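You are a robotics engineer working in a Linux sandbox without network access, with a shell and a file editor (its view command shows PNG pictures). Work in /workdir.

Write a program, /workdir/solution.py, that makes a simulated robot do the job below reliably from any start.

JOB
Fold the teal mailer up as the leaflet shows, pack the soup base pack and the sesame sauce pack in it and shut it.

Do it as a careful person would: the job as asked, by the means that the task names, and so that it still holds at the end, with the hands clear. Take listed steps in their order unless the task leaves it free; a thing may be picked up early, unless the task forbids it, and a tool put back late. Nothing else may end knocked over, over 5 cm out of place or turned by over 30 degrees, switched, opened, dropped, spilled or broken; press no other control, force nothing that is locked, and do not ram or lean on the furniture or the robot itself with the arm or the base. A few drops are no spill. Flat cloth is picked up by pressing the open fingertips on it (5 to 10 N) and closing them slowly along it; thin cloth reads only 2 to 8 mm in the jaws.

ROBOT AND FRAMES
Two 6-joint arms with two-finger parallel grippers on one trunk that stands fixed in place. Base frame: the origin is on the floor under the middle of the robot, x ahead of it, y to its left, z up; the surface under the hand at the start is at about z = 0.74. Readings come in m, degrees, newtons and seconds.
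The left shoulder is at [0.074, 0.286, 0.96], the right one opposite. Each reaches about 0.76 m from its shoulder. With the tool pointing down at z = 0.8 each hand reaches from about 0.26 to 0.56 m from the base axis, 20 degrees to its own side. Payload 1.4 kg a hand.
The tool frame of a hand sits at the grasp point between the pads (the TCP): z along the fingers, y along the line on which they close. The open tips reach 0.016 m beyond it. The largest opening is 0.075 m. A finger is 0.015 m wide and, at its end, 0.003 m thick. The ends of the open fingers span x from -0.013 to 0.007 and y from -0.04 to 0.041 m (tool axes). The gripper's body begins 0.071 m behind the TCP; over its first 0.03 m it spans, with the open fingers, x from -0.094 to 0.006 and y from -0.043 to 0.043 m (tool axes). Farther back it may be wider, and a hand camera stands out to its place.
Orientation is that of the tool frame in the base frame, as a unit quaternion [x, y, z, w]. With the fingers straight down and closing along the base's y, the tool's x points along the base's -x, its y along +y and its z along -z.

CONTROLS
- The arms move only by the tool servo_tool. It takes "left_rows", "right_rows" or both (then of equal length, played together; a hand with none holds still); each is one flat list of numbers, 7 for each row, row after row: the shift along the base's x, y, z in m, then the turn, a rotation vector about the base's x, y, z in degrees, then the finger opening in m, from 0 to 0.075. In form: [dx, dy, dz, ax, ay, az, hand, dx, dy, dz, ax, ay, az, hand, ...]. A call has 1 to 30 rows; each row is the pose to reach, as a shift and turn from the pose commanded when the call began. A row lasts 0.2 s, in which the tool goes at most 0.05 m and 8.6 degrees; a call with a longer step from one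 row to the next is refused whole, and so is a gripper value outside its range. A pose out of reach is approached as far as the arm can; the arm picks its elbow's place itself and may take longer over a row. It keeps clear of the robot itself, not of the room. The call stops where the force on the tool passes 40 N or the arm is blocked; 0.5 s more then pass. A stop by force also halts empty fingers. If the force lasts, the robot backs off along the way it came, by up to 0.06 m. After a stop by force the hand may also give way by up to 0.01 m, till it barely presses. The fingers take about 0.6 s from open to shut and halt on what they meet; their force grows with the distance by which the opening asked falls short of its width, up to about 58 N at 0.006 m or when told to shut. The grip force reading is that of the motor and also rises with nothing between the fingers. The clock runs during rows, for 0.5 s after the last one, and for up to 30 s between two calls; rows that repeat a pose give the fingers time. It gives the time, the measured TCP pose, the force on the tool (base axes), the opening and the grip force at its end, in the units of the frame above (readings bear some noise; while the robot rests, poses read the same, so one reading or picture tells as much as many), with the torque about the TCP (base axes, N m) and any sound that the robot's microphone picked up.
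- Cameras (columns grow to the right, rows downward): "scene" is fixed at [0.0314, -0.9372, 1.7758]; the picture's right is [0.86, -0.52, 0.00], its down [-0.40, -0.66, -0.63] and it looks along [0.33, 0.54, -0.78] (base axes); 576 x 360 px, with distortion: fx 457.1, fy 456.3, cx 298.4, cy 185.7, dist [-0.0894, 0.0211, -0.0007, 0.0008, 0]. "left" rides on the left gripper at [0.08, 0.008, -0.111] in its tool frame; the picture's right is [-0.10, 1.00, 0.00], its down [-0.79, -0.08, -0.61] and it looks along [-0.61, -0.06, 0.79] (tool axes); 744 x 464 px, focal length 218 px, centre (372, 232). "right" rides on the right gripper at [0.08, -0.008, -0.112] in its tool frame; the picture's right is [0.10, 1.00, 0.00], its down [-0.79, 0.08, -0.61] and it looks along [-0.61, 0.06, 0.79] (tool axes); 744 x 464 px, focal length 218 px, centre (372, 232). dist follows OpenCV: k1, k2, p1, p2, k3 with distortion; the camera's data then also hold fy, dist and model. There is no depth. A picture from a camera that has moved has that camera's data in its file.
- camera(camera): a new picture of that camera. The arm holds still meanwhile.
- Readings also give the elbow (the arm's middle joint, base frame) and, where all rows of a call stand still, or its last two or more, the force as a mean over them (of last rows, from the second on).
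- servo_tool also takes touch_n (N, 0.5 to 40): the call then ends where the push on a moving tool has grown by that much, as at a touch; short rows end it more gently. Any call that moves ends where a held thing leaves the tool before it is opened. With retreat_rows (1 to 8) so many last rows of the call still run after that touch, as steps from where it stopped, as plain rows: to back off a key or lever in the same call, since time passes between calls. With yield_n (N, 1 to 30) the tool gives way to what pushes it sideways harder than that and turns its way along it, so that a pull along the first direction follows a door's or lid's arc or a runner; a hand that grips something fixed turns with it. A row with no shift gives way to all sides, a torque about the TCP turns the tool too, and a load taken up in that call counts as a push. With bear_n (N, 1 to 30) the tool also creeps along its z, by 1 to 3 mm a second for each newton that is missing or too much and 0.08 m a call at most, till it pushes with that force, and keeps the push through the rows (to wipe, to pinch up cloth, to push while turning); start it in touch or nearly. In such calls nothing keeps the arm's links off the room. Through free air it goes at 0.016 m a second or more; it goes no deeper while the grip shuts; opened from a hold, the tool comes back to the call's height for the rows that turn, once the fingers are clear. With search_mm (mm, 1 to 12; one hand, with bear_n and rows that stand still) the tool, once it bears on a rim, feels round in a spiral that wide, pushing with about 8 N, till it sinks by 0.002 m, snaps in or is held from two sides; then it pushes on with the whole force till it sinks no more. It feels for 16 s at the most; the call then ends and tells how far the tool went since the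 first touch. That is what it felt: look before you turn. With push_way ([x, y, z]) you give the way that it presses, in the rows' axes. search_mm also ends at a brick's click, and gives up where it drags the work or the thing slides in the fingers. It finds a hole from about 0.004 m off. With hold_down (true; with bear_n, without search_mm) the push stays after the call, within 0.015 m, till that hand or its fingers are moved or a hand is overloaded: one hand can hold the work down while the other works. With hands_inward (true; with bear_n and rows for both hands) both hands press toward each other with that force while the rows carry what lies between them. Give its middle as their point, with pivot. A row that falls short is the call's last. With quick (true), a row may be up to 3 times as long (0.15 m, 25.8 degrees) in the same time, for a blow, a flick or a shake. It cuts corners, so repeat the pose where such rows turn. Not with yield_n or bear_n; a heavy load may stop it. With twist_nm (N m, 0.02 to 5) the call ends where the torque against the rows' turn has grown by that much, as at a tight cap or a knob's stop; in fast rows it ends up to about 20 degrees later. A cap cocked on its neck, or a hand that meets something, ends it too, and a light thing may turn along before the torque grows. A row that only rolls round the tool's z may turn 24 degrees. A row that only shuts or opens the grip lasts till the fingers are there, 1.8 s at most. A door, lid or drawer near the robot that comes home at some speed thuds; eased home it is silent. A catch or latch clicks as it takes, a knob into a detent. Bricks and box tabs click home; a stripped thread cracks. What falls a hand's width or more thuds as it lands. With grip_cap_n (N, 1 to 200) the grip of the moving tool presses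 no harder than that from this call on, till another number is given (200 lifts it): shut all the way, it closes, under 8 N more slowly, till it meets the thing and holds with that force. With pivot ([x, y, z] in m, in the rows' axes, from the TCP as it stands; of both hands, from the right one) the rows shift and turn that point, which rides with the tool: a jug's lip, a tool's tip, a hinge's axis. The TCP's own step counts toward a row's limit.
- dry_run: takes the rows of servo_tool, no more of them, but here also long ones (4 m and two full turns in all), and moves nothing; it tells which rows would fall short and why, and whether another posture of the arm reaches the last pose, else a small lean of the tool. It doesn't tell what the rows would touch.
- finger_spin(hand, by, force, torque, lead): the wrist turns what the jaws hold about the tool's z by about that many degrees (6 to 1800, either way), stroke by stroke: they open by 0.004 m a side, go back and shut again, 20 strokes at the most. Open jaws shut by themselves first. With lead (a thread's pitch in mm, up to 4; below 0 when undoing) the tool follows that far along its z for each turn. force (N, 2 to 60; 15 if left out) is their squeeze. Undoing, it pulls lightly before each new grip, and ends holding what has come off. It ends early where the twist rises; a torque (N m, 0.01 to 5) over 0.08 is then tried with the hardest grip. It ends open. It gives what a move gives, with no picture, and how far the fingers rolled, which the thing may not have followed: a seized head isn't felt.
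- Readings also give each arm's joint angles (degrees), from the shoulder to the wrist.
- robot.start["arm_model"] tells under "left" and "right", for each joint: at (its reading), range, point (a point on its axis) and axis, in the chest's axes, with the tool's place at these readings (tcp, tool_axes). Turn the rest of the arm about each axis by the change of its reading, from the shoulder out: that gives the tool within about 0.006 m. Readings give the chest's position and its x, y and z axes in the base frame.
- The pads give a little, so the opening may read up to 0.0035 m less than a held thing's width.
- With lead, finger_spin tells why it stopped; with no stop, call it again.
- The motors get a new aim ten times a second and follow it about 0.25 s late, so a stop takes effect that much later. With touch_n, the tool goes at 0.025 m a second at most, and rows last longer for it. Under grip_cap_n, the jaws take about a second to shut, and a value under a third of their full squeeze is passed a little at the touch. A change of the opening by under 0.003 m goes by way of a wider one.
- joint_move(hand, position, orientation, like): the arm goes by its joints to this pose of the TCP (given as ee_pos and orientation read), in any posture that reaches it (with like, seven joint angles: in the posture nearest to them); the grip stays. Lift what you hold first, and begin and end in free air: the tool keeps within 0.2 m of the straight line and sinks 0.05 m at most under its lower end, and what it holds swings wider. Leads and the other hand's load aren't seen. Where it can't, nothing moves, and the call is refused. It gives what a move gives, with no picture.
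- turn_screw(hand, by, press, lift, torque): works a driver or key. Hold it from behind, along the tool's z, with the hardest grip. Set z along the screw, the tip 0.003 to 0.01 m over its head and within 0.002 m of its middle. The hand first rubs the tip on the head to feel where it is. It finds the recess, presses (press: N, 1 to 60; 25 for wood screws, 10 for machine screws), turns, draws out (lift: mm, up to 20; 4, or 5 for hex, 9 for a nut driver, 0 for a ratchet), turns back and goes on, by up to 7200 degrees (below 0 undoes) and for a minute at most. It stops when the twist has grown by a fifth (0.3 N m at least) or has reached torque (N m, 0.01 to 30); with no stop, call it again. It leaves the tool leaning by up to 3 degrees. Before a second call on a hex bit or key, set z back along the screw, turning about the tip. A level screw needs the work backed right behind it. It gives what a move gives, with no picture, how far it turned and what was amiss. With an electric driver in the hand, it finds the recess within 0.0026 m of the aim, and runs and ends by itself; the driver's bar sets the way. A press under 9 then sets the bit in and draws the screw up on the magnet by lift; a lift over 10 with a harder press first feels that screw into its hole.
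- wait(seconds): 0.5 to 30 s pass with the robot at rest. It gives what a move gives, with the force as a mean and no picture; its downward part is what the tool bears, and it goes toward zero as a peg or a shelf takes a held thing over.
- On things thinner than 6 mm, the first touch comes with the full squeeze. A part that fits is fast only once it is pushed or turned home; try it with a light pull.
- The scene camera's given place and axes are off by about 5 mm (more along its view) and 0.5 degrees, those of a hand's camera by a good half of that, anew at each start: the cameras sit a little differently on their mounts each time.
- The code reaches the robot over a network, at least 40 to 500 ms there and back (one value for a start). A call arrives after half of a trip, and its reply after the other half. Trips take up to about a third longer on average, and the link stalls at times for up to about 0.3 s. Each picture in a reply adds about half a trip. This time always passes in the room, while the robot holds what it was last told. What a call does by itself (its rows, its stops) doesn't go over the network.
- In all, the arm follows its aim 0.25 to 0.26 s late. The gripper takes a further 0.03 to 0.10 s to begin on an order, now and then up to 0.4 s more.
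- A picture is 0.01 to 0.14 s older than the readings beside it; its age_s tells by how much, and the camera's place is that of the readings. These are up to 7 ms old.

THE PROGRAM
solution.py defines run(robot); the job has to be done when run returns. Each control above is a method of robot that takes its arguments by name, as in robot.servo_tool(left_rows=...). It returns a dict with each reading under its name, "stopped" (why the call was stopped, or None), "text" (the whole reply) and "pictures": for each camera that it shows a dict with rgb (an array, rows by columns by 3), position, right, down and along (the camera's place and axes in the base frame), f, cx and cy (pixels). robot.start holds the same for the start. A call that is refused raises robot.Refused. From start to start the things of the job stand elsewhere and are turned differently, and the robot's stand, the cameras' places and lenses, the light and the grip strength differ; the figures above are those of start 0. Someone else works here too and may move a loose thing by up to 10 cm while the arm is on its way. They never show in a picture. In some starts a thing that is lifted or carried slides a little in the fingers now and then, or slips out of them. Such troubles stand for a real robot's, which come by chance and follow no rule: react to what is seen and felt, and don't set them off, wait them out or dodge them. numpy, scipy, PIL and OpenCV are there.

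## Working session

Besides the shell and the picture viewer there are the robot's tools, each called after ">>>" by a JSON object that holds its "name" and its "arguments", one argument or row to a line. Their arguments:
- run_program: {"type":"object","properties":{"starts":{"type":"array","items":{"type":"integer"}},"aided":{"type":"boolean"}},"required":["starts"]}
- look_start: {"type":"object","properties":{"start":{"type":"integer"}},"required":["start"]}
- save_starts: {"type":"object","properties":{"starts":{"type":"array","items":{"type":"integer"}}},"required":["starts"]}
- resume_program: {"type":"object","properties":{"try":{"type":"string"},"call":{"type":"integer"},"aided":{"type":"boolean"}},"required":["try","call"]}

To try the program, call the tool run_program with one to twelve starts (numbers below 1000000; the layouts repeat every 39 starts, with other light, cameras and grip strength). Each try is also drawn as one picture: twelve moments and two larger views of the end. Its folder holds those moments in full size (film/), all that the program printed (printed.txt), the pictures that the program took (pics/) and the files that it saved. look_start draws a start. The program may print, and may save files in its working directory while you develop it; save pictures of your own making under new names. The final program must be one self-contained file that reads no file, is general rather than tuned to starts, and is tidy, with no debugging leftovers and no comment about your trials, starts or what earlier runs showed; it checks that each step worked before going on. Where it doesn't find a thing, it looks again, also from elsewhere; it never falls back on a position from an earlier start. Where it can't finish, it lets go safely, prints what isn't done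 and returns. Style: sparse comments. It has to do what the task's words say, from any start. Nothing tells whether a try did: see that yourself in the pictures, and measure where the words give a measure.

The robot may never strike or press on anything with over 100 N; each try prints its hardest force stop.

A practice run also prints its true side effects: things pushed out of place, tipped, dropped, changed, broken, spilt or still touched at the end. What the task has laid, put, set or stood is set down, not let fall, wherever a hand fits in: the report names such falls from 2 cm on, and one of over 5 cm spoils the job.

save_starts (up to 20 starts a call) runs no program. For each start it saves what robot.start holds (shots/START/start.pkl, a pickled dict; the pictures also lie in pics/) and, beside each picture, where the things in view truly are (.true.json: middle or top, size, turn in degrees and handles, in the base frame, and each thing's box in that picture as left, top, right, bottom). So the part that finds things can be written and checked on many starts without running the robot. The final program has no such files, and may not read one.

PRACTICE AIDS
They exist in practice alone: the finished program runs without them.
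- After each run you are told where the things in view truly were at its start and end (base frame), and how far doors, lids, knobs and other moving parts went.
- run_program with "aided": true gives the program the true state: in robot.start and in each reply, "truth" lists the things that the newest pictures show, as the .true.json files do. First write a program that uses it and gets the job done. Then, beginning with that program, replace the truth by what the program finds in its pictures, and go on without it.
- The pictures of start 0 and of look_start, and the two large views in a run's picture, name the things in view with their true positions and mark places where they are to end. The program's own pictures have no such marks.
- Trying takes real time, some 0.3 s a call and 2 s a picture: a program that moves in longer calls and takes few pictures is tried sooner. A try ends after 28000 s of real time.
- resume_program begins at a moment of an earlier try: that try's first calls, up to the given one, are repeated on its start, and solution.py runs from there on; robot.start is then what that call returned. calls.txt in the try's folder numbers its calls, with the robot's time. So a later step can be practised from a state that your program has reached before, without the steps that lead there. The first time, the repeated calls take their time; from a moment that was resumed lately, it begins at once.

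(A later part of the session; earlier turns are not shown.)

View /workdir/v/a.png

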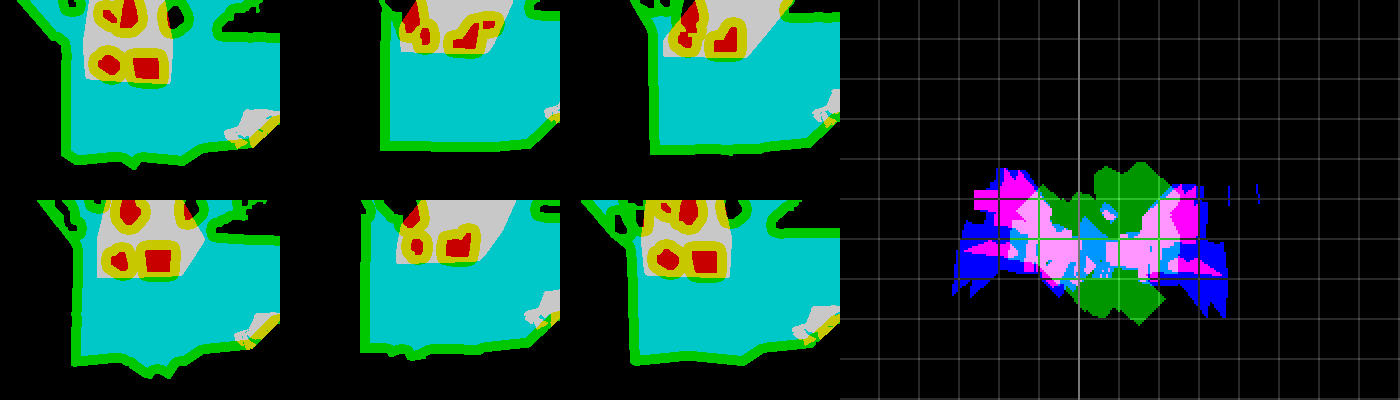

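```bash
cd /workdir && ls && wc -l src/*.py && cat src/a_arm.py src/b_mailer.py
```

```text
cal.pkl
dev.py
devcal.pkl
ed.py
fake.py
fits.pkl
flat.py
half.npy
hits.pkl
kin.py
lib.py
ll
mk.py
mkcal.py
old
old2
pics
prim.py
runs
scan.py
shots
show.py
solution.py
src
src0.py
start0
tools.py
top.py
v
  216 src/a_arm.py
   88 src/b_mailer.py
  130 src/c_motion.py
  167 src/d_sight.py
  176 src/e_room.py
   99 src/f_eyes.py
  325 src/h_folds.py
 1201 total
"""Folds a roll-end mailer with two arms, packs two packs in it and shuts it.

Lengths are in mm and angles in degrees. The world frame is the base frame lowered to the table top.
The box frame sits under the middle of the box's floor: x to its right side, y toward its lid, z up.
"""
import re
from collections import namedtuple
from functools import partial

import cv2
import numpy as np
from scipy.optimize import least_squares
from scipy.spatial.transform import Rotation

TABLE = np.array([0.0, 0.0, 740.0])
SIDE = {"left": 1, "right": -1}
HAND = {1: "right", -1: "left"}
OTHER = {"left": "right", "right": "left"}
DOWN = np.diag([-1.0, 1.0, -1.0])
WIDE = 75.0
TIP = np.array([1.5, 0.0, 16.0])
NO_FORCE = np.zeros(3)

# A pose of the tool, its opening, and the force and torque that the fingertips are to put on what they touch.
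Pose = namedtuple("Pose", "p R opening force torque", defaults=(0.0, NO_FORCE, NO_FORCE))


class Failed(Exception):
    """A step could not be done."""


def vec(*values):
    return np.array(values, float)


def unit(v):
    v = np.asarray(v, float)
    return v / (np.linalg.norm(v, axis=-1, keepdims=True) + 1e-12)


def sin(deg):
    return np.sin(np.radians(deg))


def cos(deg):
    return np.cos(np.radians(deg))


def heading(v):
    return float(np.degrees(np.arctan2(v[1], v[0])))


def wrap(deg, period=360.0):
    return (deg + period / 2) % period - period / 2


def rot(axis, deg):
    i, j = {"x": (1, 2), "y": (2, 0), "z": (0, 1)}[axis]
    R = np.eye(3)
    R[i, i] = R[j, j] = cos(deg)
    R[j, i] = sin(deg)
    R[i, j] = -R[j, i]
    return R


def turn(rotvec):
    return cv2.Rodrigues(np.radians(np.asarray(rotvec, float)))[0]


def rotvec(R):
    return Rotation.from_matrix(R).as_rotvec(degrees=True)


def block(middle, half):
    return vec(*middle) + vec(*half) * [(x, y, z) for x in (-1, 1) for y in (-1, 1) for z in (-1, 1)]


def facing(along, camera):
    """The tool's orientation with its fingers along one direction and its camera toward another."""
    z, y = unit(along), unit(np.cross(along, camera))
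    return np.array([np.cross(y, z), y, z]).T


def tip_at(point, R, opening=0.0, force=NO_FORCE):
    return Pose(vec(*point) - R @ TIP, R, opening, vec(*force))


def blend(a, b, t):
    return Pose(*(x + t * (y - x) for x, y in zip(a, b)))._replace(R=turn(t * rotvec(b.R @ a.R.T)) @ a.R)


def stride(a, b, step, spin):
    """How many steps of this length and turn lie between two poses."""
    return max(np.linalg.norm(b.p - a.p) / step, np.linalg.norm(rotvec(b.R @ a.R.T)) / spin)


class Arm:
    """Kinematics of one arm, and the errors between its readings and its true pose."""

    LIMITS = vec((-148, 173), (-88, 118), (22, 175), (-88, 88), (2, 178), (-118, 118))
    UPPER, FORE, BEND, DROP = 264.0, np.hypot(245, 60), heading((245, 60)), 74.0
    HAND = vec(44, 0, 166.3)
    STIFFNESS = vec(80, 80, 80, 10, 10, 10)
    MASSES = ((1, 1.47, (0, 0, 130)), (2, 0.98, (-54, 0, 122)), (3, 0.47, (6, 0, -57)),
              (4, 0.4, (0, 0, 0)), (5, 0.6, (-10, 0, -70)))
    SAG = vec(0.04, 0.04, 0.16, 0.35, 0.85, 0.85)
    # Spread of the errors: joint zeros, sag, the arm's seat (shift, tilt), the camera's seat (shift, turn).
    SPREAD = np.r_[2, 2, 2, 4, 2, 3, 0.04, 0.08, 0.2, 0.2, 6, 6, 5, 0.5, 0.7, 2, 2, 2, 0.2, 0.2, 0.2]

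    def __init__(self, name):
        self.name, self.side = name, SIDE[name]
        self.seat = vec(60, 300 * self.side, 220)
        self.errors = np.zeros(len(self.SPREAD))
        self.mount = vec(80, 7.85 * self.side, -111.6), rot("z", 180 + 5.65 * self.side) @ rot("y", 37.73) @ rot("z", -90)

    def chain(self, q):
        s = self.side
        links = ((2, -s, 0, self.seat), (1, 1, 0, (20, 0, 0)), (1, 1, 0, (0, 0, self.UPPER)),
                 (1, 1, 180, (-60, 0, 245)), (0, s, 90, (0, 0, -self.DROP)), (2, s, 0, (0, 0, 0)))
        p, R, points, axes, frames = np.zeros(3), np.eye(3), [], [], []
        for angle, (axis, sign, zero, offset) in zip(q, links):
            p = p + R @ offset
            R = R @ rot("xyz"[axis], sign * (angle - zero))
            points.append(p)
            axes.append(sign * R[:, axis])
            frames.append(R)
        R = R @ DOWN
        return p + R @ self.HAND, R, np.array(points), np.array(axes), frames

    def solve(self, p, R):
        """Joint angles at which the tool reads as this pose; if it is too far, the elbow passes its limit."""
        wrist = p - R @ self.HAND - self.seat
        swing = heading(wrist)
        M = rot("z", -swing) @ R @ DOWN
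        pitch, roll = heading((M[2, 2], M[0, 2])), heading((M[1, 1], M[1, 0]))
        lean = -np.degrees(np.arcsin(np.clip(M[1, 2], -1, 1)))
        r = np.hypot(*wrist[:2]) - 20 + self.DROP * sin(pitch)
        z = wrist[2] + self.DROP * cos(pitch)
        c = (r * r + z * z - self.UPPER ** 2 - self.FORE ** 2) / (2 * self.UPPER * self.FORE)
        fold = np.degrees(np.arccos(np.clip(c, -1, 0.99))) - 100 * max(c - 0.99, 0)
        shoulder = heading((z, r)) - heading((self.UPPER + self.FORE * cos(fold), self.FORE * sin(fold)))
        elbow = fold + self.BEND
        return vec(-self.side * swing, shoulder, elbow, 180 + pitch - shoulder - elbow,
                   90 + self.side * lean, self.side * roll)

    def slack(self, q):
        return min((q - self.LIMITS[:, 0]).min(), (self.LIMITS[:, 1] - q).min())

    def limited(self, q):
        inside = np.clip(q, *self.LIMITS.T)
        inside[1] -= (inside[2] - q[2]) / 2
        return inside

    def torques(self, q, force, torque):
        p, R, points, axes, _ = self.chain(q)
        return np.cross(axes, p + R @ TIP - points) @ force / 1000 + axes @ torque

    def weight(self, q):
        _, _, points, axes, frames = self.chain(q)
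        torques = np.zeros(6)
        for k, mass, centre in self.MASSES:
            arm = (points[k] + frames[k] @ centre - points)[:k + 1]
            torques[:k + 1] -= 0.00981 * mass * (axes[:k + 1, 0] * arm[:, 1] - axes[:k + 1, 1] * arm[:, 0])
        return torques

    def tool(self, q, push=None, errors=None):
        """True pose of the tool at these joint readings."""
        e = self.errors if errors is None else errors
        load = self.weight(q) - (self.torques(q, *push) if np.any(push) else 0)
        p, R = self.chain(q + e[:6] + (self.SAG + np.r_[0, e[6:10], 0]) * load)[:2]
        tilt = turn((e[13], e[14], 0))
        return self.seat + e[10:13] + tilt @ (p - self.seat), tilt @ R

    def camera(self, q, push=None, errors=None):
        e = self.errors if errors is None else errors
        p, R = self.tool(q, push, e)
        return p + R @ (self.mount[0] + e[15:18]), R @ turn(e[18:21]) @ self.mount[1]

    def joints(self, pose):
        """Joint readings at which the tool truly has this pose."""
        p, R = pose.p, pose.R
        for _ in range(3):
            q = self.solve(p, R)
            (read_p, read_R), (true_p, true_R) = self.chain(q)[:2], self.tool(q, pose[3:])
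            p, R = pose.p + read_p - true_p, pose.R @ true_R.T @ read_R
        return self.solve(p, R)

    def aim(self, pose):
        """Joint command that brings the soft arm to this pose while it pushes with the pose's force."""
        q = self.joints(pose)
        return q + np.degrees(self.torques(q, *pose[3:]) / self.STIFFNESS)

    def parts(self, q, opening, with_camera=True):
        """Corners of convex blocks that hold the fingers, the gripper, the wrist and the arm."""
        (p, R), (_, _, joints, _, frames) = self.tool(q), self.chain(q)
        edge = max(46, opening / 2 + 26)
        blade = vec(*((x, y, z) for z, back, thick in ((16, -4, 3), (-52, -78, 25)) for x in (7, back) for y in (0, thick)))
        hand = [(blade + (0, opening / 2, 0)) * (1, s, 1) for s in (1, -1)]
        hand += [block((-44, 0, -70), (51, edge, 22)), block((-44, 0, -145), (40, 40, 55))]
        hand += [block((88, 8 * self.side, -122), (22, 22, 22))] * with_camera
        cube = block((0, 0, 0), (45, 45, 45))
        links = [np.r_[a + cube @ frame.T, b + cube @ frame.T] for a, b, frame in zip(joints[1:4], joints[2:], frames[1:])]
        return [p + part @ R.T for part in hand] + links

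    def sweep(self, a, b):
        """Poses from a to b that keep the fingertips on a line and turn the wrist's joints evenly."""
        qa, qb = self.solve(a.p, a.R), self.solve(b.p, b.R)
        wide = np.linalg.norm(rotvec(b.R @ a.R.T)) > 25
        poses = []
        for t in np.linspace(0, 1, int(np.abs(qb - qa).max() / 13) + 2)[1:-1] if wide else ():
            q, tip = qa + t * (qb - qa), (1 - t) * (a.p + a.R @ TIP) + t * (b.p + b.R @ TIP)
            R = even = self.chain(q)[1]
            for _ in range(3):
                R = rot("z", self.side * (q[0] - self.solve(tip - R @ TIP, R)[0])) @ even
            poses.append(blend(a, b, t)._replace(p=tip - R @ TIP, R=R))
        return poses + [b]


CARD = 3.0
WALL_Y, LID_Y, TUCK_Y, FRONT_EDGE = 51.5, 110.5, 210.0, -109.7
EAR_X, WING_X, WING_EDGE = 85.0, 77.0, 126.2
OUTER_X, TOP_X, INNER_X, FLAP_EDGE = 88.5, 147.4, 154.2, 209.7
MARK = {1: "+", -1: "-"}
ROLLED = {"outer": 90, "top": 82, "inner": 98, "front ear": 91, "back ear": 91}
Panel = namedtuple("Panel", "parent hinge outward outline")


def make_panels():
    """The panels of the flat blank, parents first. A name ends in + on the right side and in - on the left."""
    def both(half):
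        return half + [(-x, y) for x, y in half[::-1] if x]

    middle = {
        "floor": (None, (0, 0), (0, 1), both([(OUTER_X, -WALL_Y), (OUTER_X, WALL_Y)])),
        "front": ("floor", (0, -WALL_Y), (0, -1), both([(0, -99), (5.5, -100.2), (9.1, -104.7), (10.4, FRONT_EDGE),
                                                        (EAR_X, FRONT_EDGE), (EAR_X, -WALL_Y)])),
        "back": ("floor", (0, WALL_Y), (0, 1), both([(EAR_X, WALL_Y), (EAR_X, LID_Y)])),
        "lid": ("back", (0, LID_Y), (0, 1), both([(WING_X, LID_Y), (WING_X, TUCK_Y)])),
        "tuck": ("lid", (0, TUCK_Y), (0, 1), both([(72.4, TUCK_Y), (72.4, 240.7), (68.1, 252), (59.9, 259.2),
                                                   (51, 261.5)])),
    }
    ear = [(EAR_X, 54.5), (126.6, 54.8), (131.6, 57), (131.6, 92), (106.7, 106.4), (EAR_X, 107.8)]
    right = {
        "front ear": ("front", (EAR_X, 0), [(x, -y) for x, y in ear[::-1]]),
        "back ear": ("back", (EAR_X, 0), ear),
        "wing": ("lid", (WING_X, 0), [(WING_X, 112), (88.9, 114.6), (99.3, 120.6), (110.8, 131.7),
                                      (WING_EDGE, 153.1), (WING_EDGE, 185.2), (WING_X, 202.5)]),
        "outer": ("floor", (OUTER_X, 0), [(OUTER_X, -51.7), (TOP_X, -53), (TOP_X, 53), (OUTER_X, 51.7)]),
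        "top": ("outer", (TOP_X, 0), [(TOP_X, -49), (INNER_X, -48.7), (INNER_X, 48.7), (TOP_X, 49)]),
        "inner": ("top", (INNER_X, 0), [(INNER_X, -48.7), (FLAP_EDGE, -46), (FLAP_EDGE, 46), (INNER_X, 48.7)]),
    }
    panels = {name: Panel(parent, vec(*hinge, CARD / 2), vec(*outward, 0), vec(*outline))
              for name, (parent, hinge, outward, outline) in middle.items()}
    for s, mark in MARK.items():
        for name, (parent, hinge, outline) in right.items():
            panels[name + mark] = Panel(parent + mark * (parent in right), vec(s * hinge[0], 0, CARD / 2),
                                        vec(s, 0, 0), vec(*outline[::s]) * (s, 1))
    return panels


PANELS = make_panels()


def folded(angles):
    """For each panel, the rotation and shift that take it from the flat blank to its place in the box frame."""
    frames = {None: (np.eye(3), np.zeros(3))}
    for name, panel in PANELS.items():
        R, t = frames[panel.parent]
        x, y, _ = panel.outward * angles.get(name, 0.0)
        fold = rot("x", y) if y else rot("y", -x)
        frames[name] = R @ fold, t + R @ (panel.hinge - fold @ panel.hinge)
    return frames


def spot(name, point, angles):
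    """Where a point of the flat blank lies once its panel is folded."""
    R, t = folded(angles)[name]
    return R @ point + t


class Mailer(dict):
    """The mailer's pose (x, y, z, yaw, pitch, roll) and the fold of each panel; what is not named is zero."""

    def __missing__(self, key):
        return 0.0

    def but(self, changes):
        return Mailer({**self, **changes})

    def plus(self, keys, steps):
        return self.but({key: self[key] + step for key, step in zip(keys, steps)})

    def frame(self):
        R = rot("z", self["yaw"]) @ rot("x", self["pitch"]) @ rot("y", self["roll"])
        return R, vec(self["x"], self["y"], self["z"])

    def frames(self):
        (B, origin), local = self.frame(), folded(self)
        R, t = map(np.array, zip(*(local[name] for name in PANELS)))
        return B @ R, t @ B.T + origin

    def polygons(self):
        return [panel.outline @ R[:, :2].T + R[:, 2] * CARD / 2 + t
                for panel, R, t in zip(PANELS.values(), *self.frames())]
```

```bash
cd /workdir && cat src/c_motion.py src/d_sight.py
```

```text
class Hands:
    """Moves both hands through true world poses."""

    def __init__(self, robot):
        self.robot, self.reply, self.carrying, self.heard = robot, robot.start, False, ""
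        self.arms = {name: Arm(name) for name in SIDE}
        self.sent, self.goal, self.trim = {}, {}, {}
        for name in SIDE:
            self.forget(name, min(WIDE, self.opening(name)))

    def read(self, name):
        return Pose(1000 * np.array(self.reply[name + "_ee_pos"]) - TABLE,
                    Rotation.from_quat(self.reply[name + "_orientation"]).as_matrix())

    def angles(self, name):
        return np.delete(np.array(self.reply[name + "_joint angles"], float), 2)

    def opening(self, name):
        return 1000 * self.reply[name + "_opening"]

    def pose(self, name):
        push = self.goal[name][3:]
        return Pose(*self.arms[name].tool(self.angles(name), push), self.opening(name), *push)

    def forget(self, name, opening):
        """Takes the pose that the hand has as the commanded one."""
        self.sent[name] = self.read(name)
        self.goal[name] = Pose(*self.arms[name].tool(self.angles(name)), opening)
        self.trim[name] = np.zeros(3)

    def plan(self, paths, step, spin):
        """Splits the hands' paths, waypoint by waypoint, into an equal number of short steps."""
        def steps(a, b):
            return max(stride(a, b, step, spin),
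                       np.linalg.norm(b.force - a.force) / 2 + np.linalg.norm(b.torque - a.torque) / 0.3)

        plans = {name: [self.goal[name]] for name in paths}
        for k in range(max(map(len, paths.values()))):
            legs = {name: plans[name][-1:] + self.arms[name].sweep(plans[name][-1], path[min(k, len(path) - 1)])
                    for name, path in paths.items()}
            count = int(np.ceil(max(1, *((len(leg) - 1) * max(map(steps, leg, leg[1:])) for leg in legs.values()))))
            for name, leg in legs.items():
                for t in np.linspace(0, len(leg) - 1, count + 1)[1:-1]:
                    plans[name].append(blend(leg[int(t)], leg[int(t) + 1], t % 1))
                plans[name].append(leg[-1])
        return {name: plan[1:] for name, plan in plans.items()}

    def rows(self, plans):
        """The command for each step of the plans, with more rows where a step would be too long for one."""
        rows = {name: [(self.sent[name], None)] for name in plans}
        for goals in zip(*plans.values()):
            steps = {}
            for name, goal in zip(plans, goals):
                arm = self.arms[name]
                q = arm.limited(arm.aim(goal._replace(p=goal.p + self.trim[name])))
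                steps[name] = rows[name][-1][0], Pose(*arm.chain(q)[:2]), goal
            count = 1 + int(max(stride(a, b, 48, 8.3) for a, b, _ in steps.values()))
            for name, (a, b, goal) in steps.items():
                rows[name] += [(blend(a, b, (k + 1) / count), goal) for k in range(count)]
        return {name: row[1:] for name, row in rows.items()}

    def move(self, paths, step=30.0, spin=7.0, rest=0, **options):
        """Plays a list of poses for each hand that is named."""
        for name, path in paths.items():
            if not self.reaches(name, path, -5):
                raise Failed(f"the {name} hand cannot reach that far")
        rows = self.rows({name: plan + plan[-1:] * rest for name, plan in self.plan(paths, step, spin).items()})
        bearing = {name: [goal] for name, goal in self.goal.items() if goal.force.any()}
        while any(rows.values()):
            if self.send({name: todo[:30] for name, todo in rows.items()}, options):
                rows = {name: todo[30:] for name, todo in rows.items()}
                continue
            let_go = re.search(r"row (\d+).*held thing left", self.reply["text"])
            if not let_go or self.carrying:
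                raise Failed(self.reply["stopped"] or "a pose was out of reach")
            plans = {name: [goal for _, goal in todo[int(let_go[1]) - 1:]] for name, todo in rows.items()}
            count = max(map(len, plans.values()))
            rows = self.rows({**{name: goal * count for name, goal in bearing.items()}, **plans})

    def go(self, name, *poses, **options):
        self.move({name: list(poses)}, **options)

    def grip(self, name, opening, rest=3, **options):
        self.go(name, self.goal[name]._replace(opening=opening), rest=rest, **options)

    def wait(self, seconds):
        self.reply = self.robot.wait(seconds=seconds)

    def reaches(self, name, poses, margin):
        arm = self.arms[name]
        return all(arm.slack(arm.aim(pose)) > margin for pose in poses)

    def send(self, batch, options):
        flat = {}
        for name, rows in batch.items():
            p, R = self.sent[name][:2]
            flat[name + "_rows"] = [float(x) for row, goal in rows for x in
                                    (*(row.p - p) / 1000, *rotvec(row.R @ R.T), np.clip(goal.opening, 0, WIDE) / 1000)]
        self.reply = self.robot.servo_tool(**flat, **options)
        self.heard += "".join(re.findall("heard.*", self.reply["text"]))
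        stopped = bool(self.reply["stopped"]) or "out of reach" in self.reply["text"]
        for name, rows in batch.items():
            self.sent[name], self.goal[name] = rows[-1]
        for name in SIDE if self.reply["stopped"] else batch if stopped else ():
            self.forget(name, self.goal[name].opening)
        return not stopped

    def miss(self, name):
        pose, goal = self.pose(name), self.goal[name]
        return pose.p + pose.R @ TIP - goal.p - goal.R @ TIP

    def settle(self, name):
        """Works off what the joints' friction leaves of a move through free air."""
        for _ in range(3):
            if np.linalg.norm(self.miss(name)) < 1:
                break
            self.trim[name] = np.clip(self.trim[name] - 0.9 * self.miss(name), -6, 6)
            self.go(name, self.goal[name])

    def eased(self, name, pose):
        """The pose with no more force than the soft arm gives within its lead over the tool."""
        arm = self.arms[name]
        lead = np.linalg.norm(arm.chain(arm.aim(pose))[0] - arm.chain(arm.joints(pose))[0])
        return pose._replace(force=pose.force * min(1, 88 / lead))

    def rise(self, name, height):
        pose = Pose(*self.goal[name][:3])
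        self.go(name, pose, pose._replace(p=pose.p + (0, 0, height)))


class View:
    """A picture, its camera's pose and the measures of colour that are taken from it."""

    def __init__(self, picture, pose, blinds):
        self.p, self.R = pose
        self.focal = vec(picture["f"], picture.get("fy", picture["f"]))
        self.centre = vec(picture["cx"], picture["cy"]) - 0.5
        self.barrel = picture.get("dist", (0, 0))[:2]
        rgb = cv2.GaussianBlur(np.asarray(picture["rgb"], np.float32), (0, 0), 0.9)
        self.size = np.array(rgb.shape[1::-1])
        red, self.light, blue = cv2.split(np.log(rgb + 4))
        self.red, self.blue = red - self.light, blue - self.light
        self.free = np.ones(rgb.shape[:2], np.float32)
        for points in blinds:
            uv = self.project(points[(points - self.p) @ self.R[:, 2] > 5])
            if len(uv) > 2:
                cv2.fillConvexPoly(self.free, cv2.convexHull(uv.astype(np.int32)), 0)
        self.free = cv2.erode(self.free, np.ones((13, 13)), borderValue=0)
        packs = cv2.morphologyEx((self.blue < -0.15).astype(np.float32), cv2.MORPH_OPEN, np.ones((4, 4)))
        self.open = self.free * (1 - cv2.dilate(packs, np.ones((5, 5))))
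        self.teal = np.clip((-0.32 * self.red - 0.68 * self.blue - 0.125) / 0.06, -1, 1) * self.open
        self.coarse = cv2.resize(self.teal, None, fx=0.5, fy=0.5, interpolation=cv2.INTER_AREA)
        level = cv2.GaussianBlur(rgb[..., 1], (0, 0), 5) + 20
        self.slopes = cv2.merge([slope / level for mix in ((-19.0, 22.0, -5.0), (5.0, 8.0, 7.0))
                                 for slope in np.gradient(rgb @ np.float32(mix))[::-1]])

    def project(self, points):
        local = (points - self.p) @ self.R
        xy = np.clip(local[..., :2] / np.maximum(local[..., 2:], 1), -20, 20)
        r2 = (xy * xy).sum(-1, keepdims=True)
        return xy * (1 + self.barrel[0] * r2 + self.barrel[1] * r2 * r2) * self.focal + self.centre

    @staticmethod
    def sample(image, uv):
        grid = uv.reshape(-1, *uv.shape[-2:]).astype(np.float32)
        return cv2.remap(image, grid, None, cv2.INTER_LINEAR).reshape(uv.shape[:-1] + image.shape[2:])

    def from_above(self, image, cells, height=0.0):
        return self.sample(image, self.project(np.stack([cells.real, cells.imag, 0 * cells.real + height], -1)))


class Tracker:
    """Fits the jointed model of the mailer to pictures."""

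    SPACING, CORNER = 5.0, vec(-220, -120)

    def __init__(self):
        names = list(PANELS)
        self.owner = np.full((400, 440), -1, np.int32)
        for k, panel in enumerate(PANELS.values()):
            cv2.fillPoly(self.owner, [(panel.outline - self.CORNER).round().astype(np.int32)], k)
        samples = []
        for k, (name, panel) in enumerate(PANELS.items()):
            for a, b in zip(panel.outline, np.roll(panel.outline, -1, 0)):
                count, outward = round(np.linalg.norm(b - a) / self.SPACING), unit(b - a)[::-1] * (1, -1)
                for point in np.linspace(a, b, 2 * count + 1)[1::2]:
                    other = self.owned_by(point + 1.2 * outward)
                    crease = other >= 0 and names[other] == panel.parent
                    if other < 0 or PANELS[names[other]].parent != name:
                        samples.append(((*point, CARD / 2), (*outward, 0), k, other if crease else k))
        self.points, self.outward, self.panel, self.other = map(np.array, zip(*samples))
        self.crease = self.panel != self.other
        self.along = np.cross(self.outward, (0, 0, 1))

    def owned_by(self, xy):
        cell = np.clip(xy - self.CORNER + 0.5, 0, (439, 399)).astype(int)
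        return self.owner[cell[..., 1], cell[..., 0]]

    def rim(self, view, R, t):
        """World points of the panels' edges, on the face of the card that the camera sees."""
        normal = R[:, :, 2]
        side = np.sign(((view.p - t) * normal).sum(1) - CARD / 2)
        a, b = normal[self.panel], normal[self.other]
        lift = np.minimum(side[self.panel], side[self.other]) * CARD / 2 / (1 + np.abs((a * b).sum(1)))
        return np.einsum("nij,nj->ni", R[self.panel], self.points) + t[self.panel] + lift[:, None] * (a + b)

    def edges(self, view, mailer):
        """The edge points in sight: their numbers, pixels, outward normals and lengths in the picture."""
        R, t = mailer.frames()
        points = self.rim(view, R, t)
        flat = (np.r_[[view.p], points] - t[:, None]) @ R - (0, 0, CARD / 2)
        eye, ends = flat[:, :1], flat[:, 1:]
        k, n = np.nonzero(ends[..., 2] * np.sign(eye[..., 2]) < -1.7)
        ray = ends[k, n] - eye[k, 0]
        seen = ~self.crease | ((R[self.panel, :, 2] * R[self.other, :, 2]).sum(1) < cos(25))
        seen[n[self.owned_by(eye[k, 0, :2] - ray[:, :2] * eye[k, 0, 2:] / ray[:, 2:]) == k]] = False
        uv = view.project(points)
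        index = np.flatnonzero(seen & (view.sample(view.open, uv) > 0.5))
        along, outward = (view.project(points[index] + np.einsum("nij,nj->ni", R[self.panel[index]], v[index]))
                          - uv[index] for v in (self.along, self.outward))
        normal = unit(along[:, ::-1] * (1, -1))
        normal *= np.sign((normal * outward).sum(1, keepdims=True))
        return index, uv[index], normal, self.SPACING * np.linalg.norm(along, axis=1)

    def contrast(self, view, index, uv, normal, shading):
        """How much each pixel looks like the edge: teal ends there, or the shade changes."""
        slopes = view.sample(view.slopes, uv)
        tint, shade = (slopes[..., :2] * normal).sum(-1), (slopes[..., 2:] * normal).sum(-1)
        return np.maximum(np.where(self.crease[index], np.abs(tint), -tint), 0) + shading * np.abs(shade)

    def score(self, views, mailer):
        total, polygons = 0.0, mailer.polygons()
        for view in views:
            mask = np.zeros(view.coarse.shape, np.uint8)
            for polygon in polygons:
                cv2.fillPoly(mask, [(8 * view.project(polygon) - 4).astype(np.int32)], 1, shift=4)
            total += 0.4 * cv2.mean(view.coarse, mask)[0] * cv2.countNonZero(mask)
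            index, uv, normal, length = self.edges(view, mailer)
            if len(index):
                total += (np.tanh(self.contrast(view, index, uv, normal, 0.5)) - 0.4) @ length
        return total

    def climb(self, views, mailer, size):
        best = self.score(views, mailer)
        while size > 1:
            trials = [mailer.plus([key], [sign * size * scale])
                      for key, scale in (("x", 1), ("y", 1), ("yaw", 0.5)) for sign in (1, -1)]
            scores = [self.score(views, trial) for trial in trials]
            if max(scores) > best:
                best, mailer = max(scores), trials[np.argmax(scores)]
            else:
                size /= 2
        return mailer

    def search(self, views, mailer, ranges):
        """Tries the pose and, fold by fold, the whole range of each."""
        for size in (12, 6):
            mailer = self.climb(views, mailer, size)
            for name, (low, high) in ranges.items():
                trials = [mailer.but({name: angle}) for angle in np.arange(low, high + 1, 3 if name == "back" else 6)]
                mailer = max([mailer] + trials, key=lambda trial: self.score(views, trial))
        return mailer

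    def matches(self, view, mailer, span, shading):
        index, uv, normal, length = self.edges(view, mailer)
        if not len(index):
            return index, uv, normal, length
        offsets = np.arange(-span - 0.5, span + 0.6, 0.5)[:, None]
        line = uv + offsets[..., None] * normal
        contrast = self.contrast(view, index, line, normal, shading) * view.sample(view.open, line)
        k = (contrast * np.exp(-0.5 * (offsets / span) ** 2))[1:-1].argmax(0) + 1
        before, peak, after = (contrast[k + d, np.arange(len(k))] for d in (-1, 0, 1))
        offset = offsets[k, 0] + np.clip(0.25 * (after - before) / np.maximum(2 * peak - before - after, 1e-6), -0.5, 0.5)
        return index, uv + offset[:, None] * normal, normal, np.clip(2 * peak - 0.6, 0, 1)

    def refine(self, views, mailer, spreads, spans, shading=0.5):
        """Draws the model's edges onto those of the pictures. Returns it and the share of edges that agree."""
        keys, spread = list(spreads), vec(*spreads.values())
        moved = np.zeros(len(keys))
        for span in spans:
            found = [self.matches(view, mailer.plus(keys, moved), span, shading) for view in views]
            strength = np.concatenate([match[3] for match in found])

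            def gaps(steps):
                frames = mailer.plus(keys, steps).frames()
                return np.concatenate([((view.project(self.rim(view, *frames)[index]) - uv) * normal).sum(1)
                                       for view, (index, uv, normal, _) in zip(views, found)])

            gap = gaps(moved)
            slope = np.clip([(gaps(moved + 1e-3 * e) - gap) * 1e3 for e in np.eye(len(keys))], -30, 30)
            for scale in (2, 3, 4, 5):
                weighted = slope * strength / (1 + (gap * scale / span) ** 2) * (3 / span) ** 2
                step = -np.linalg.solve(weighted @ slope.T + np.diag(spread ** -2), weighted @ gap + moved / spread ** 2)
                moved, gap = moved + step, gap + step @ slope
        return mailer.plus(keys, moved), (strength * (np.abs(gap) < 1.5)).sum() / max(len(gap), 100)
```

```bash
cd /workdir && cat src/e_room.py src/f_eyes.py
```

```text
def spin(deg):
    return np.exp(1j * np.radians(deg))


def flatten(points):
    return points[..., 0] + 1j * points[..., 1]


def hull(z):
    return flatten(cv2.convexHull(np.c_[z.real, z.imag].astype(np.float32))[:, 0]) if len(z) else z


class Floorplan:
    """Maps of the table, indexed by points given as complex numbers x + iy."""

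    CELL, ORIGIN, SHAPE = 5.0, complex(0, -800), (200, 280)

    def __init__(self, views, mailer):
        """Tells table from floor by its tint next to the blank; clutter is what is white or red."""
        cells, blank = self.cells(), self.cover(map(flatten, mailer.polygons()))
        layers = np.array([view.from_above(cv2.merge([view.light, view.red, view.blue, view.free]), cells)
                           for view in views])
        colour = np.ma.median(np.ma.masked_where(np.repeat(layers[..., 3:] < 0.9, 3, -1), layers[..., :3]), axis=0)
        colour -= np.ma.median(colour[np.abs(self.distance(blank) - 30) < 15], axis=0)
        light, red, blue = np.moveaxis(colour.filled(0), -1, 0)
        white = self.largest((light > 0.55 * np.percentile(light, 98)) & (blue - red < 0.1) & (blue > -0.25))
        clutter = self.cover([hull(cells[white])]) | (red > 0.5)
        table = self.largest(((blue - red < 0.36) & ~colour.mask[..., 0]) | blank)
        self.on_table, self.clear = self.distance(~table), self.distance(clutter)

    @staticmethod
    def largest(mask):
        """The largest patch of the mask, with small gaps closed."""
        mask = cv2.morphologyEx(mask.astype(np.uint8), cv2.MORPH_CLOSE, np.ones((5, 5)))
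        labels = cv2.connectedComponents(cv2.morphologyEx(mask, cv2.MORPH_OPEN, np.ones((3, 3))))[1]
        return labels == 1 + np.bincount(labels.ravel(), minlength=2)[1:].argmax()

    @classmethod
    def cells(cls):
        i, j = np.indices(cls.SHAPE)
        return cls.ORIGIN + cls.CELL * (i + 1j * j)

    @classmethod
    def distance(cls, mask):
        return cls.CELL * np.minimum(cv2.distanceTransform((~mask).astype(np.uint8), cv2.DIST_L2, 5), 1000)

    @classmethod
    def cover(cls, polygons):
        mask = np.zeros(cls.SHAPE, np.uint8)
        for polygon in filter(len, polygons):
            z = (np.asarray(polygon) - cls.ORIGIN) / cls.CELL
            cv2.fillPoly(mask, [np.c_[z.imag, z.real].round().astype(np.int32)], 1)
        return mask > 0

    @classmethod
    def read(cls, grid, z):
        z = (np.asarray(z) - cls.ORIGIN) / cls.CELL + (0.5 + 0.5j)
        return grid[np.clip(z.real.astype(int), 0, cls.SHAPE[0] - 1), np.clip(z.imag.astype(int), 0, cls.SHAPE[1] - 1)]


def reach(z):
    """Distance of table points from the seat of the nearer arm."""
    return np.hypot(z.real - 60, np.abs(z.imag) - 300)


class Shoves:
    """Plans how a fingertip on the table slides the flat blank about by pushing square against its edges."""

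    HUB, GYRATION, FINGER, RUN_UP = 45j, 135.0, 5.0, 17.0
    RIGHT_EDGES = ((192 + 47j, 1j), (192 - 47j, -1j), (209.7 + 34j, 1), (209.7 - 30j, 1), (24 - 109.7j, -1j),
                   (75 - 109.7j, -1j), (5 + 261.5j, 1j), (38 + 261.5j, 1j), (72.4 + 228j, 1), (126.2 + 170j, 1),
                   (131.6 - 78j, 1), (131.6 + 78j, 1))
    RIGHT_HULL = (210 + 46j, 210, 210 - 46j, 170 - 50j, 132 - 92j, 107 - 107j, 40 - 110j, 170 + 50j, 132 + 92j,
                  126 + 153j, 126 + 185j, 70 + 248j, 51 + 262j, 15 + 262j)

    def __init__(self, plan, packs=()):
        edges = [*self.RIGHT_EDGES, *((-np.conj(p), -np.conj(n)) for p, n in self.RIGHT_EDGES)]
        self.moves = [self.slide(p, n, length) for p, n in edges for length in (10, 22, 45, 80, 130)]
        self.hull = np.r_[self.RIGHT_HULL, -np.conj(self.RIGHT_HULL)]
        cells, from_packs = plan.cells(), plan.distance(plan.cover(packs))
        self.room = np.minimum(plan.clear, from_packs) - 12
        self.room = np.minimum(self.room, cells.real - 130)
        self.footing = plan.on_table - 50
        self.finger_fits = ((plan.on_table > 12) & (plan.clear > 55) & (from_packs > 25) & (cells.real > 215)
                            & (reach(cells) < 540) & (reach(cells) > 190))

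    @classmethod
    def slide(cls, point, normal, length):
        """The blank's shift and turn, and the finger's track, in five stages of one push (box frame)."""
        arm = point - cls.HUB
        rate = (np.conj(arm) * -normal).imag / cls.GYRATION ** 2
        turns = np.exp(1j * rate * np.linspace(0, length, 5) / abs(1j * rate * arm - normal))
        shifts = cls.HUB * (1 - turns) - normal * (turns - 1) / (1j * rate)
        return shifts, turns, np.r_[point + cls.RUN_UP * normal, shifts + turns * (point + cls.FINGER * normal)]

    def margin(self, z, e):
        room = Floorplan.read(self.room, z[..., None] + e[..., None] * self.hull).min(-1)
        return np.minimum(room, Floorplan.read(self.footing, z + e * self.HUB))

    @staticmethod
    def error(z, e, goal):
        return np.hypot(np.abs(z - goal[0]) / 14, np.angle(e / goal[1], deg=True) / 5)

    def search(self, start, goal, width=250):
        """A short list of (place, turn, move) that brings the blank from start to goal, or as near as found."""
        shifts, turns, tracks = map(np.array, zip(*self.moves))
        z, e, routes = np.array([start[0]]), np.array([start[1]]), [[]]
        best = float(self.error(*start, goal)), []
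        while best[0] > 0.7 and routes and len(routes[0]) < 16:
            fits = Floorplan.read(self.finger_fits, z[:, None, None] + e[:, None, None] * tracks).all(-1)
            i, k = np.nonzero(fits)
            zs, es = z[i, None] + e[i, None] * shifts[k, 1:], e[i, None] * turns[k, 1:]
            free = self.margin(zs, es).min(-1) >= np.minimum(self.margin(z, e), 0)[i]
            i, k, zs, es = i[free], k[free], zs[free, -1], es[free, -1]
            errors = self.error(zs, es, goal)
            order = np.argsort(errors)
            kind = np.round(zs / 20) + 1000 * np.round(np.angle(es, deg=True) / 8)
            keep = order[np.sort(np.unique(kind[order], return_index=True)[1])[:width]]
            routes = [routes[i[n]] + [(z[i[n]], e[i[n]], self.moves[k[n]])] for n in keep]
            z, e = zs[keep], es[keep]
            if routes and errors[keep[0]] < best[0] - 0.2:
                best = errors[keep[0]], routes[0]
        return best[1]


def find_blank(views):
    """The pose at which the flat blank covers most teal in the views from above, and the share that it covers."""
    teal = np.clip(sum(view.from_above(view.teal, Floorplan.cells()) for view in views), -1, 1)
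    best = Mailer(), 0.0
    for yaw in range(-180, 180, 5):
        shape = np.zeros((121, 121), np.float32)
        for polygon in Mailer(yaw=yaw).polygons():
            cv2.fillPoly(shape, [(polygon[:, 1::-1] / Floorplan.CELL + 60.5).astype(np.int32)], 1)
        pattern = 1.5 * shape - 0.5 * cv2.dilate(shape, np.ones((11, 11)))
        match = cv2.filter2D(teal, -1, pattern / shape.sum(), borderType=cv2.BORDER_CONSTANT)
        if match.max() > best[1]:
            place = Floorplan.cells().flat[match.argmax()]
            best = Mailer(x=place.real, y=place.imag, yaw=yaw), match.max()
    return best


PACK_SIZE = vec(90, 52, 17)
PACK_IS_YELLOW = {"soup base pack": True, "sesame sauce pack": False}
Pack = namedtuple("Pack", "place yaw")


def corners(pack):
    return pack.place + spin(pack.yaw) * flatten(PACK_SIZE[:2] / 2 * [(1, 1), (-1, 1), (-1, -1), (1, -1)])


def pack_pixels(view, name):
    coloured = (view.blue < -0.08) & (0.32 * view.red + 0.68 * view.blue < -0.2)
    return (coloured & ((view.red > 1.3 * view.blue - 0.1) == PACK_IS_YELLOW[name])) * view.free


def find_pack(views, name, base=0.0):
    """Where the pack lies, and whether a view shows all of it lying flat at this height. None if it is not seen."""
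    masks, cells = [pack_pixels(view, name) for view in views], Floorplan.cells()
    votes = cv2.blur(sum(view.from_above(mask, cells, base + 10) for view, mask in zip(views, masks)), (11, 11))
    if votes.max() < 0.2:
        return None, False
    rough = cells.flat[votes.argmax()]
    patch = rough + flatten(np.moveaxis(np.indices((180, 180)), 0, -1) - 90)
    best = Pack(rough, 0.0), 99.0
    for view, mask in zip(views, masks):
        top, foot = (hull(patch[Floorplan.largest(view.from_above(mask, patch, base + z) > 0.5)])
                     for z in (PACK_SIZE[2], 0))
        if min(len(top), len(foot)) > 3:
            area, shared = cv2.intersectConvexConvex(*(np.c_[z.real, z.imag].astype(np.float32) for z in (top, foot + 0.01)))
            if area > 500:
                middle, (a, b), yaw = cv2.minAreaRect(shared)
                misfit = np.abs(vec(max(a, b), min(a, b)) - PACK_SIZE[:2]).max()
                best = min(best, (Pack(complex(*middle), yaw + 90 * (b > a)), misfit), key=lambda found: found[1])
    return best[0], best[1] < 9


class Eyes(Hands):
    """Takes pictures, and calibrates the arms on the flat blank."""

    def __init__(self, robot):
        super().__init__(robot)
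        self.tracker, self.mailer = Tracker(), Mailer()
        self.rounds = []

    def view(self, name):
        picture = self.robot.camera(camera=name)["pictures"][name]
        if name in SIDE:
            pose = self.arms[name].camera(self.angles(name), self.goal[name][3:])
        else:
            pose = 1000 * vec(*picture["position"]) - TABLE, vec(*(picture[k] for k in ("right", "down", "along"))).T
        return View(picture, pose, [part for hand, arm in self.arms.items()
                                    for part in arm.parts(self.angles(hand), self.opening(hand), hand != name)])

    def park(self, *names):
        self.move({name: [tip_at((290, 390 * SIDE[name], 190), rot("z", -50 * SIDE[name]) @ DOWN, WIDE)]
                   for name in names})

    def survey(self):
        """Views of the whole table."""
        views = []
        for x, y, tilt in ((290, 230, -10), (330, 150, 20)):
            self.move({name: [tip_at((x, y * s - 60, 250), rot("y", -tilt) @ DOWN, WIDE)] for name, s in SIDE.items()},
                      rest=2)
            views += [self.view(name) for name in SIDE]
        self.park(*SIDE)
        return views + [self.view("scene")]

    def viewpoints(self, name, count):
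        """Poses with very different wrist angles from which the hand's camera sees the blank."""
        arm, random = self.arms[name], np.random.default_rng(len(self.rounds))
        B, origin = self.mailer.frame()
        middle, far = origin + B @ (0, 45, 0), np.concatenate(self.mailer.polygons())[:, 0].max()
        poses, angles = [], []
        for _ in range(1500):
            tilt, lean, roll, distance = random.uniform((-30, -50, -105, 230), (60, 50, 105, 350))
            R = rot("z", heading(middle - arm.seat)) @ rot("y", -tilt) @ rot("x", lean) @ rot("z", roll) @ DOWN
            p = middle - R @ (distance * vec(-sin(17), 0, cos(17)) + arm.mount[0]) + random.uniform(-35, 35, 3)
            q = arm.solve(p, R)
            if arm.slack(q) > 12:
                body = np.concatenate(arm.parts(q, WIDE)[:5])
                if body[:, 2].min() > 65 and 185 < body[:, 0].min() and body[:, 0].max() < far:
                    poses.append(Pose(p, R, WIDE))
                    angles.append(q * (1, 1, 1, 1, 1, 0.6))
        gaps, chosen = np.full(len(poses), np.inf), []
        for _ in range(min(count, len(poses))):
            chosen.append(gaps.argmax())
            gaps = np.minimum(gaps, np.linalg.norm(angles - angles[chosen[-1]], axis=1))
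        return [poses[k] for k in sorted(chosen, key=lambda k: angles[k][5])]

    def sight_blank(self, name):
        """The pose of the hand's camera in the box frame, or None if the picture does not show it well."""
        view = self.view(name)
        guess = self.tracker.climb([view], self.mailer, 24)
        spreads = dict(x=30, y=30, z=20, yaw=8, pitch=5, roll=5)
        fit, agreement = self.tracker.refine([view], guess, spreads, (20, 14, 9, 6, 4, 2.5, 2.5), shading=0)
        B, origin = fit.frame()
        return (B.T @ (view.p - origin), B.T @ view.R) if agreement > 0.55 else None

    def adjust(self, rounds):
        """Fits the arms' errors and the blank's pose in each round to the sightings. Returns their misfits."""
        size = len(Arm.SPREAD)

        def misfits(x):
            errors, rows = dict(zip(SIDE, x[:2 * size].reshape(2, -1) * Arm.SPREAD)), []
            for (blank, sightings), shift in zip(rounds, x[2 * size:].reshape(-1, 3) * (30, 30, 5)):
                self.mailer = blank.plus(("x", "y", "yaw"), shift)
                B, origin = self.mailer.frame()
                for name, q, (seen_p, seen_R) in sightings:
                    p, R = self.arms[name].camera(q, errors=errors[name])
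                    rows.append(np.r_[p - origin - B @ seen_p + 150 * (R - B @ seen_R)[:, 2],
                                      4 * rotvec(R @ (B @ seen_R).T)])
            return np.array(rows)

        start = np.r_[np.ravel([arm.errors / Arm.SPREAD for arm in self.arms.values()]), np.zeros(3 * len(rounds))]
        x = least_squares(lambda x: np.r_[misfits(x).ravel() / 0.6, x], start, max_nfev=3, method="trf",
                          x_scale=100).x
        for arm, errors in zip(self.arms.values(), x[:2 * size].reshape(2, -1)):
            arm.errors = errors * Arm.SPREAD
        return np.linalg.norm(misfits(x), axis=1)

    def calibrate(self, count):
        blank, sightings = self.mailer, []
        for name in SIDE:
            self.park(OTHER[name])
            for pose in self.viewpoints(name, count):
                self.go(name, pose, rest=2)
                seen = self.sight_blank(name)
                if seen:
                    sightings.append((name, self.angles(name), seen))
            self.park(name)
        misfits = self.adjust(self.rounds + [(blank, sightings)])
        self.rounds.append((blank, sightings))
        return misfits
```

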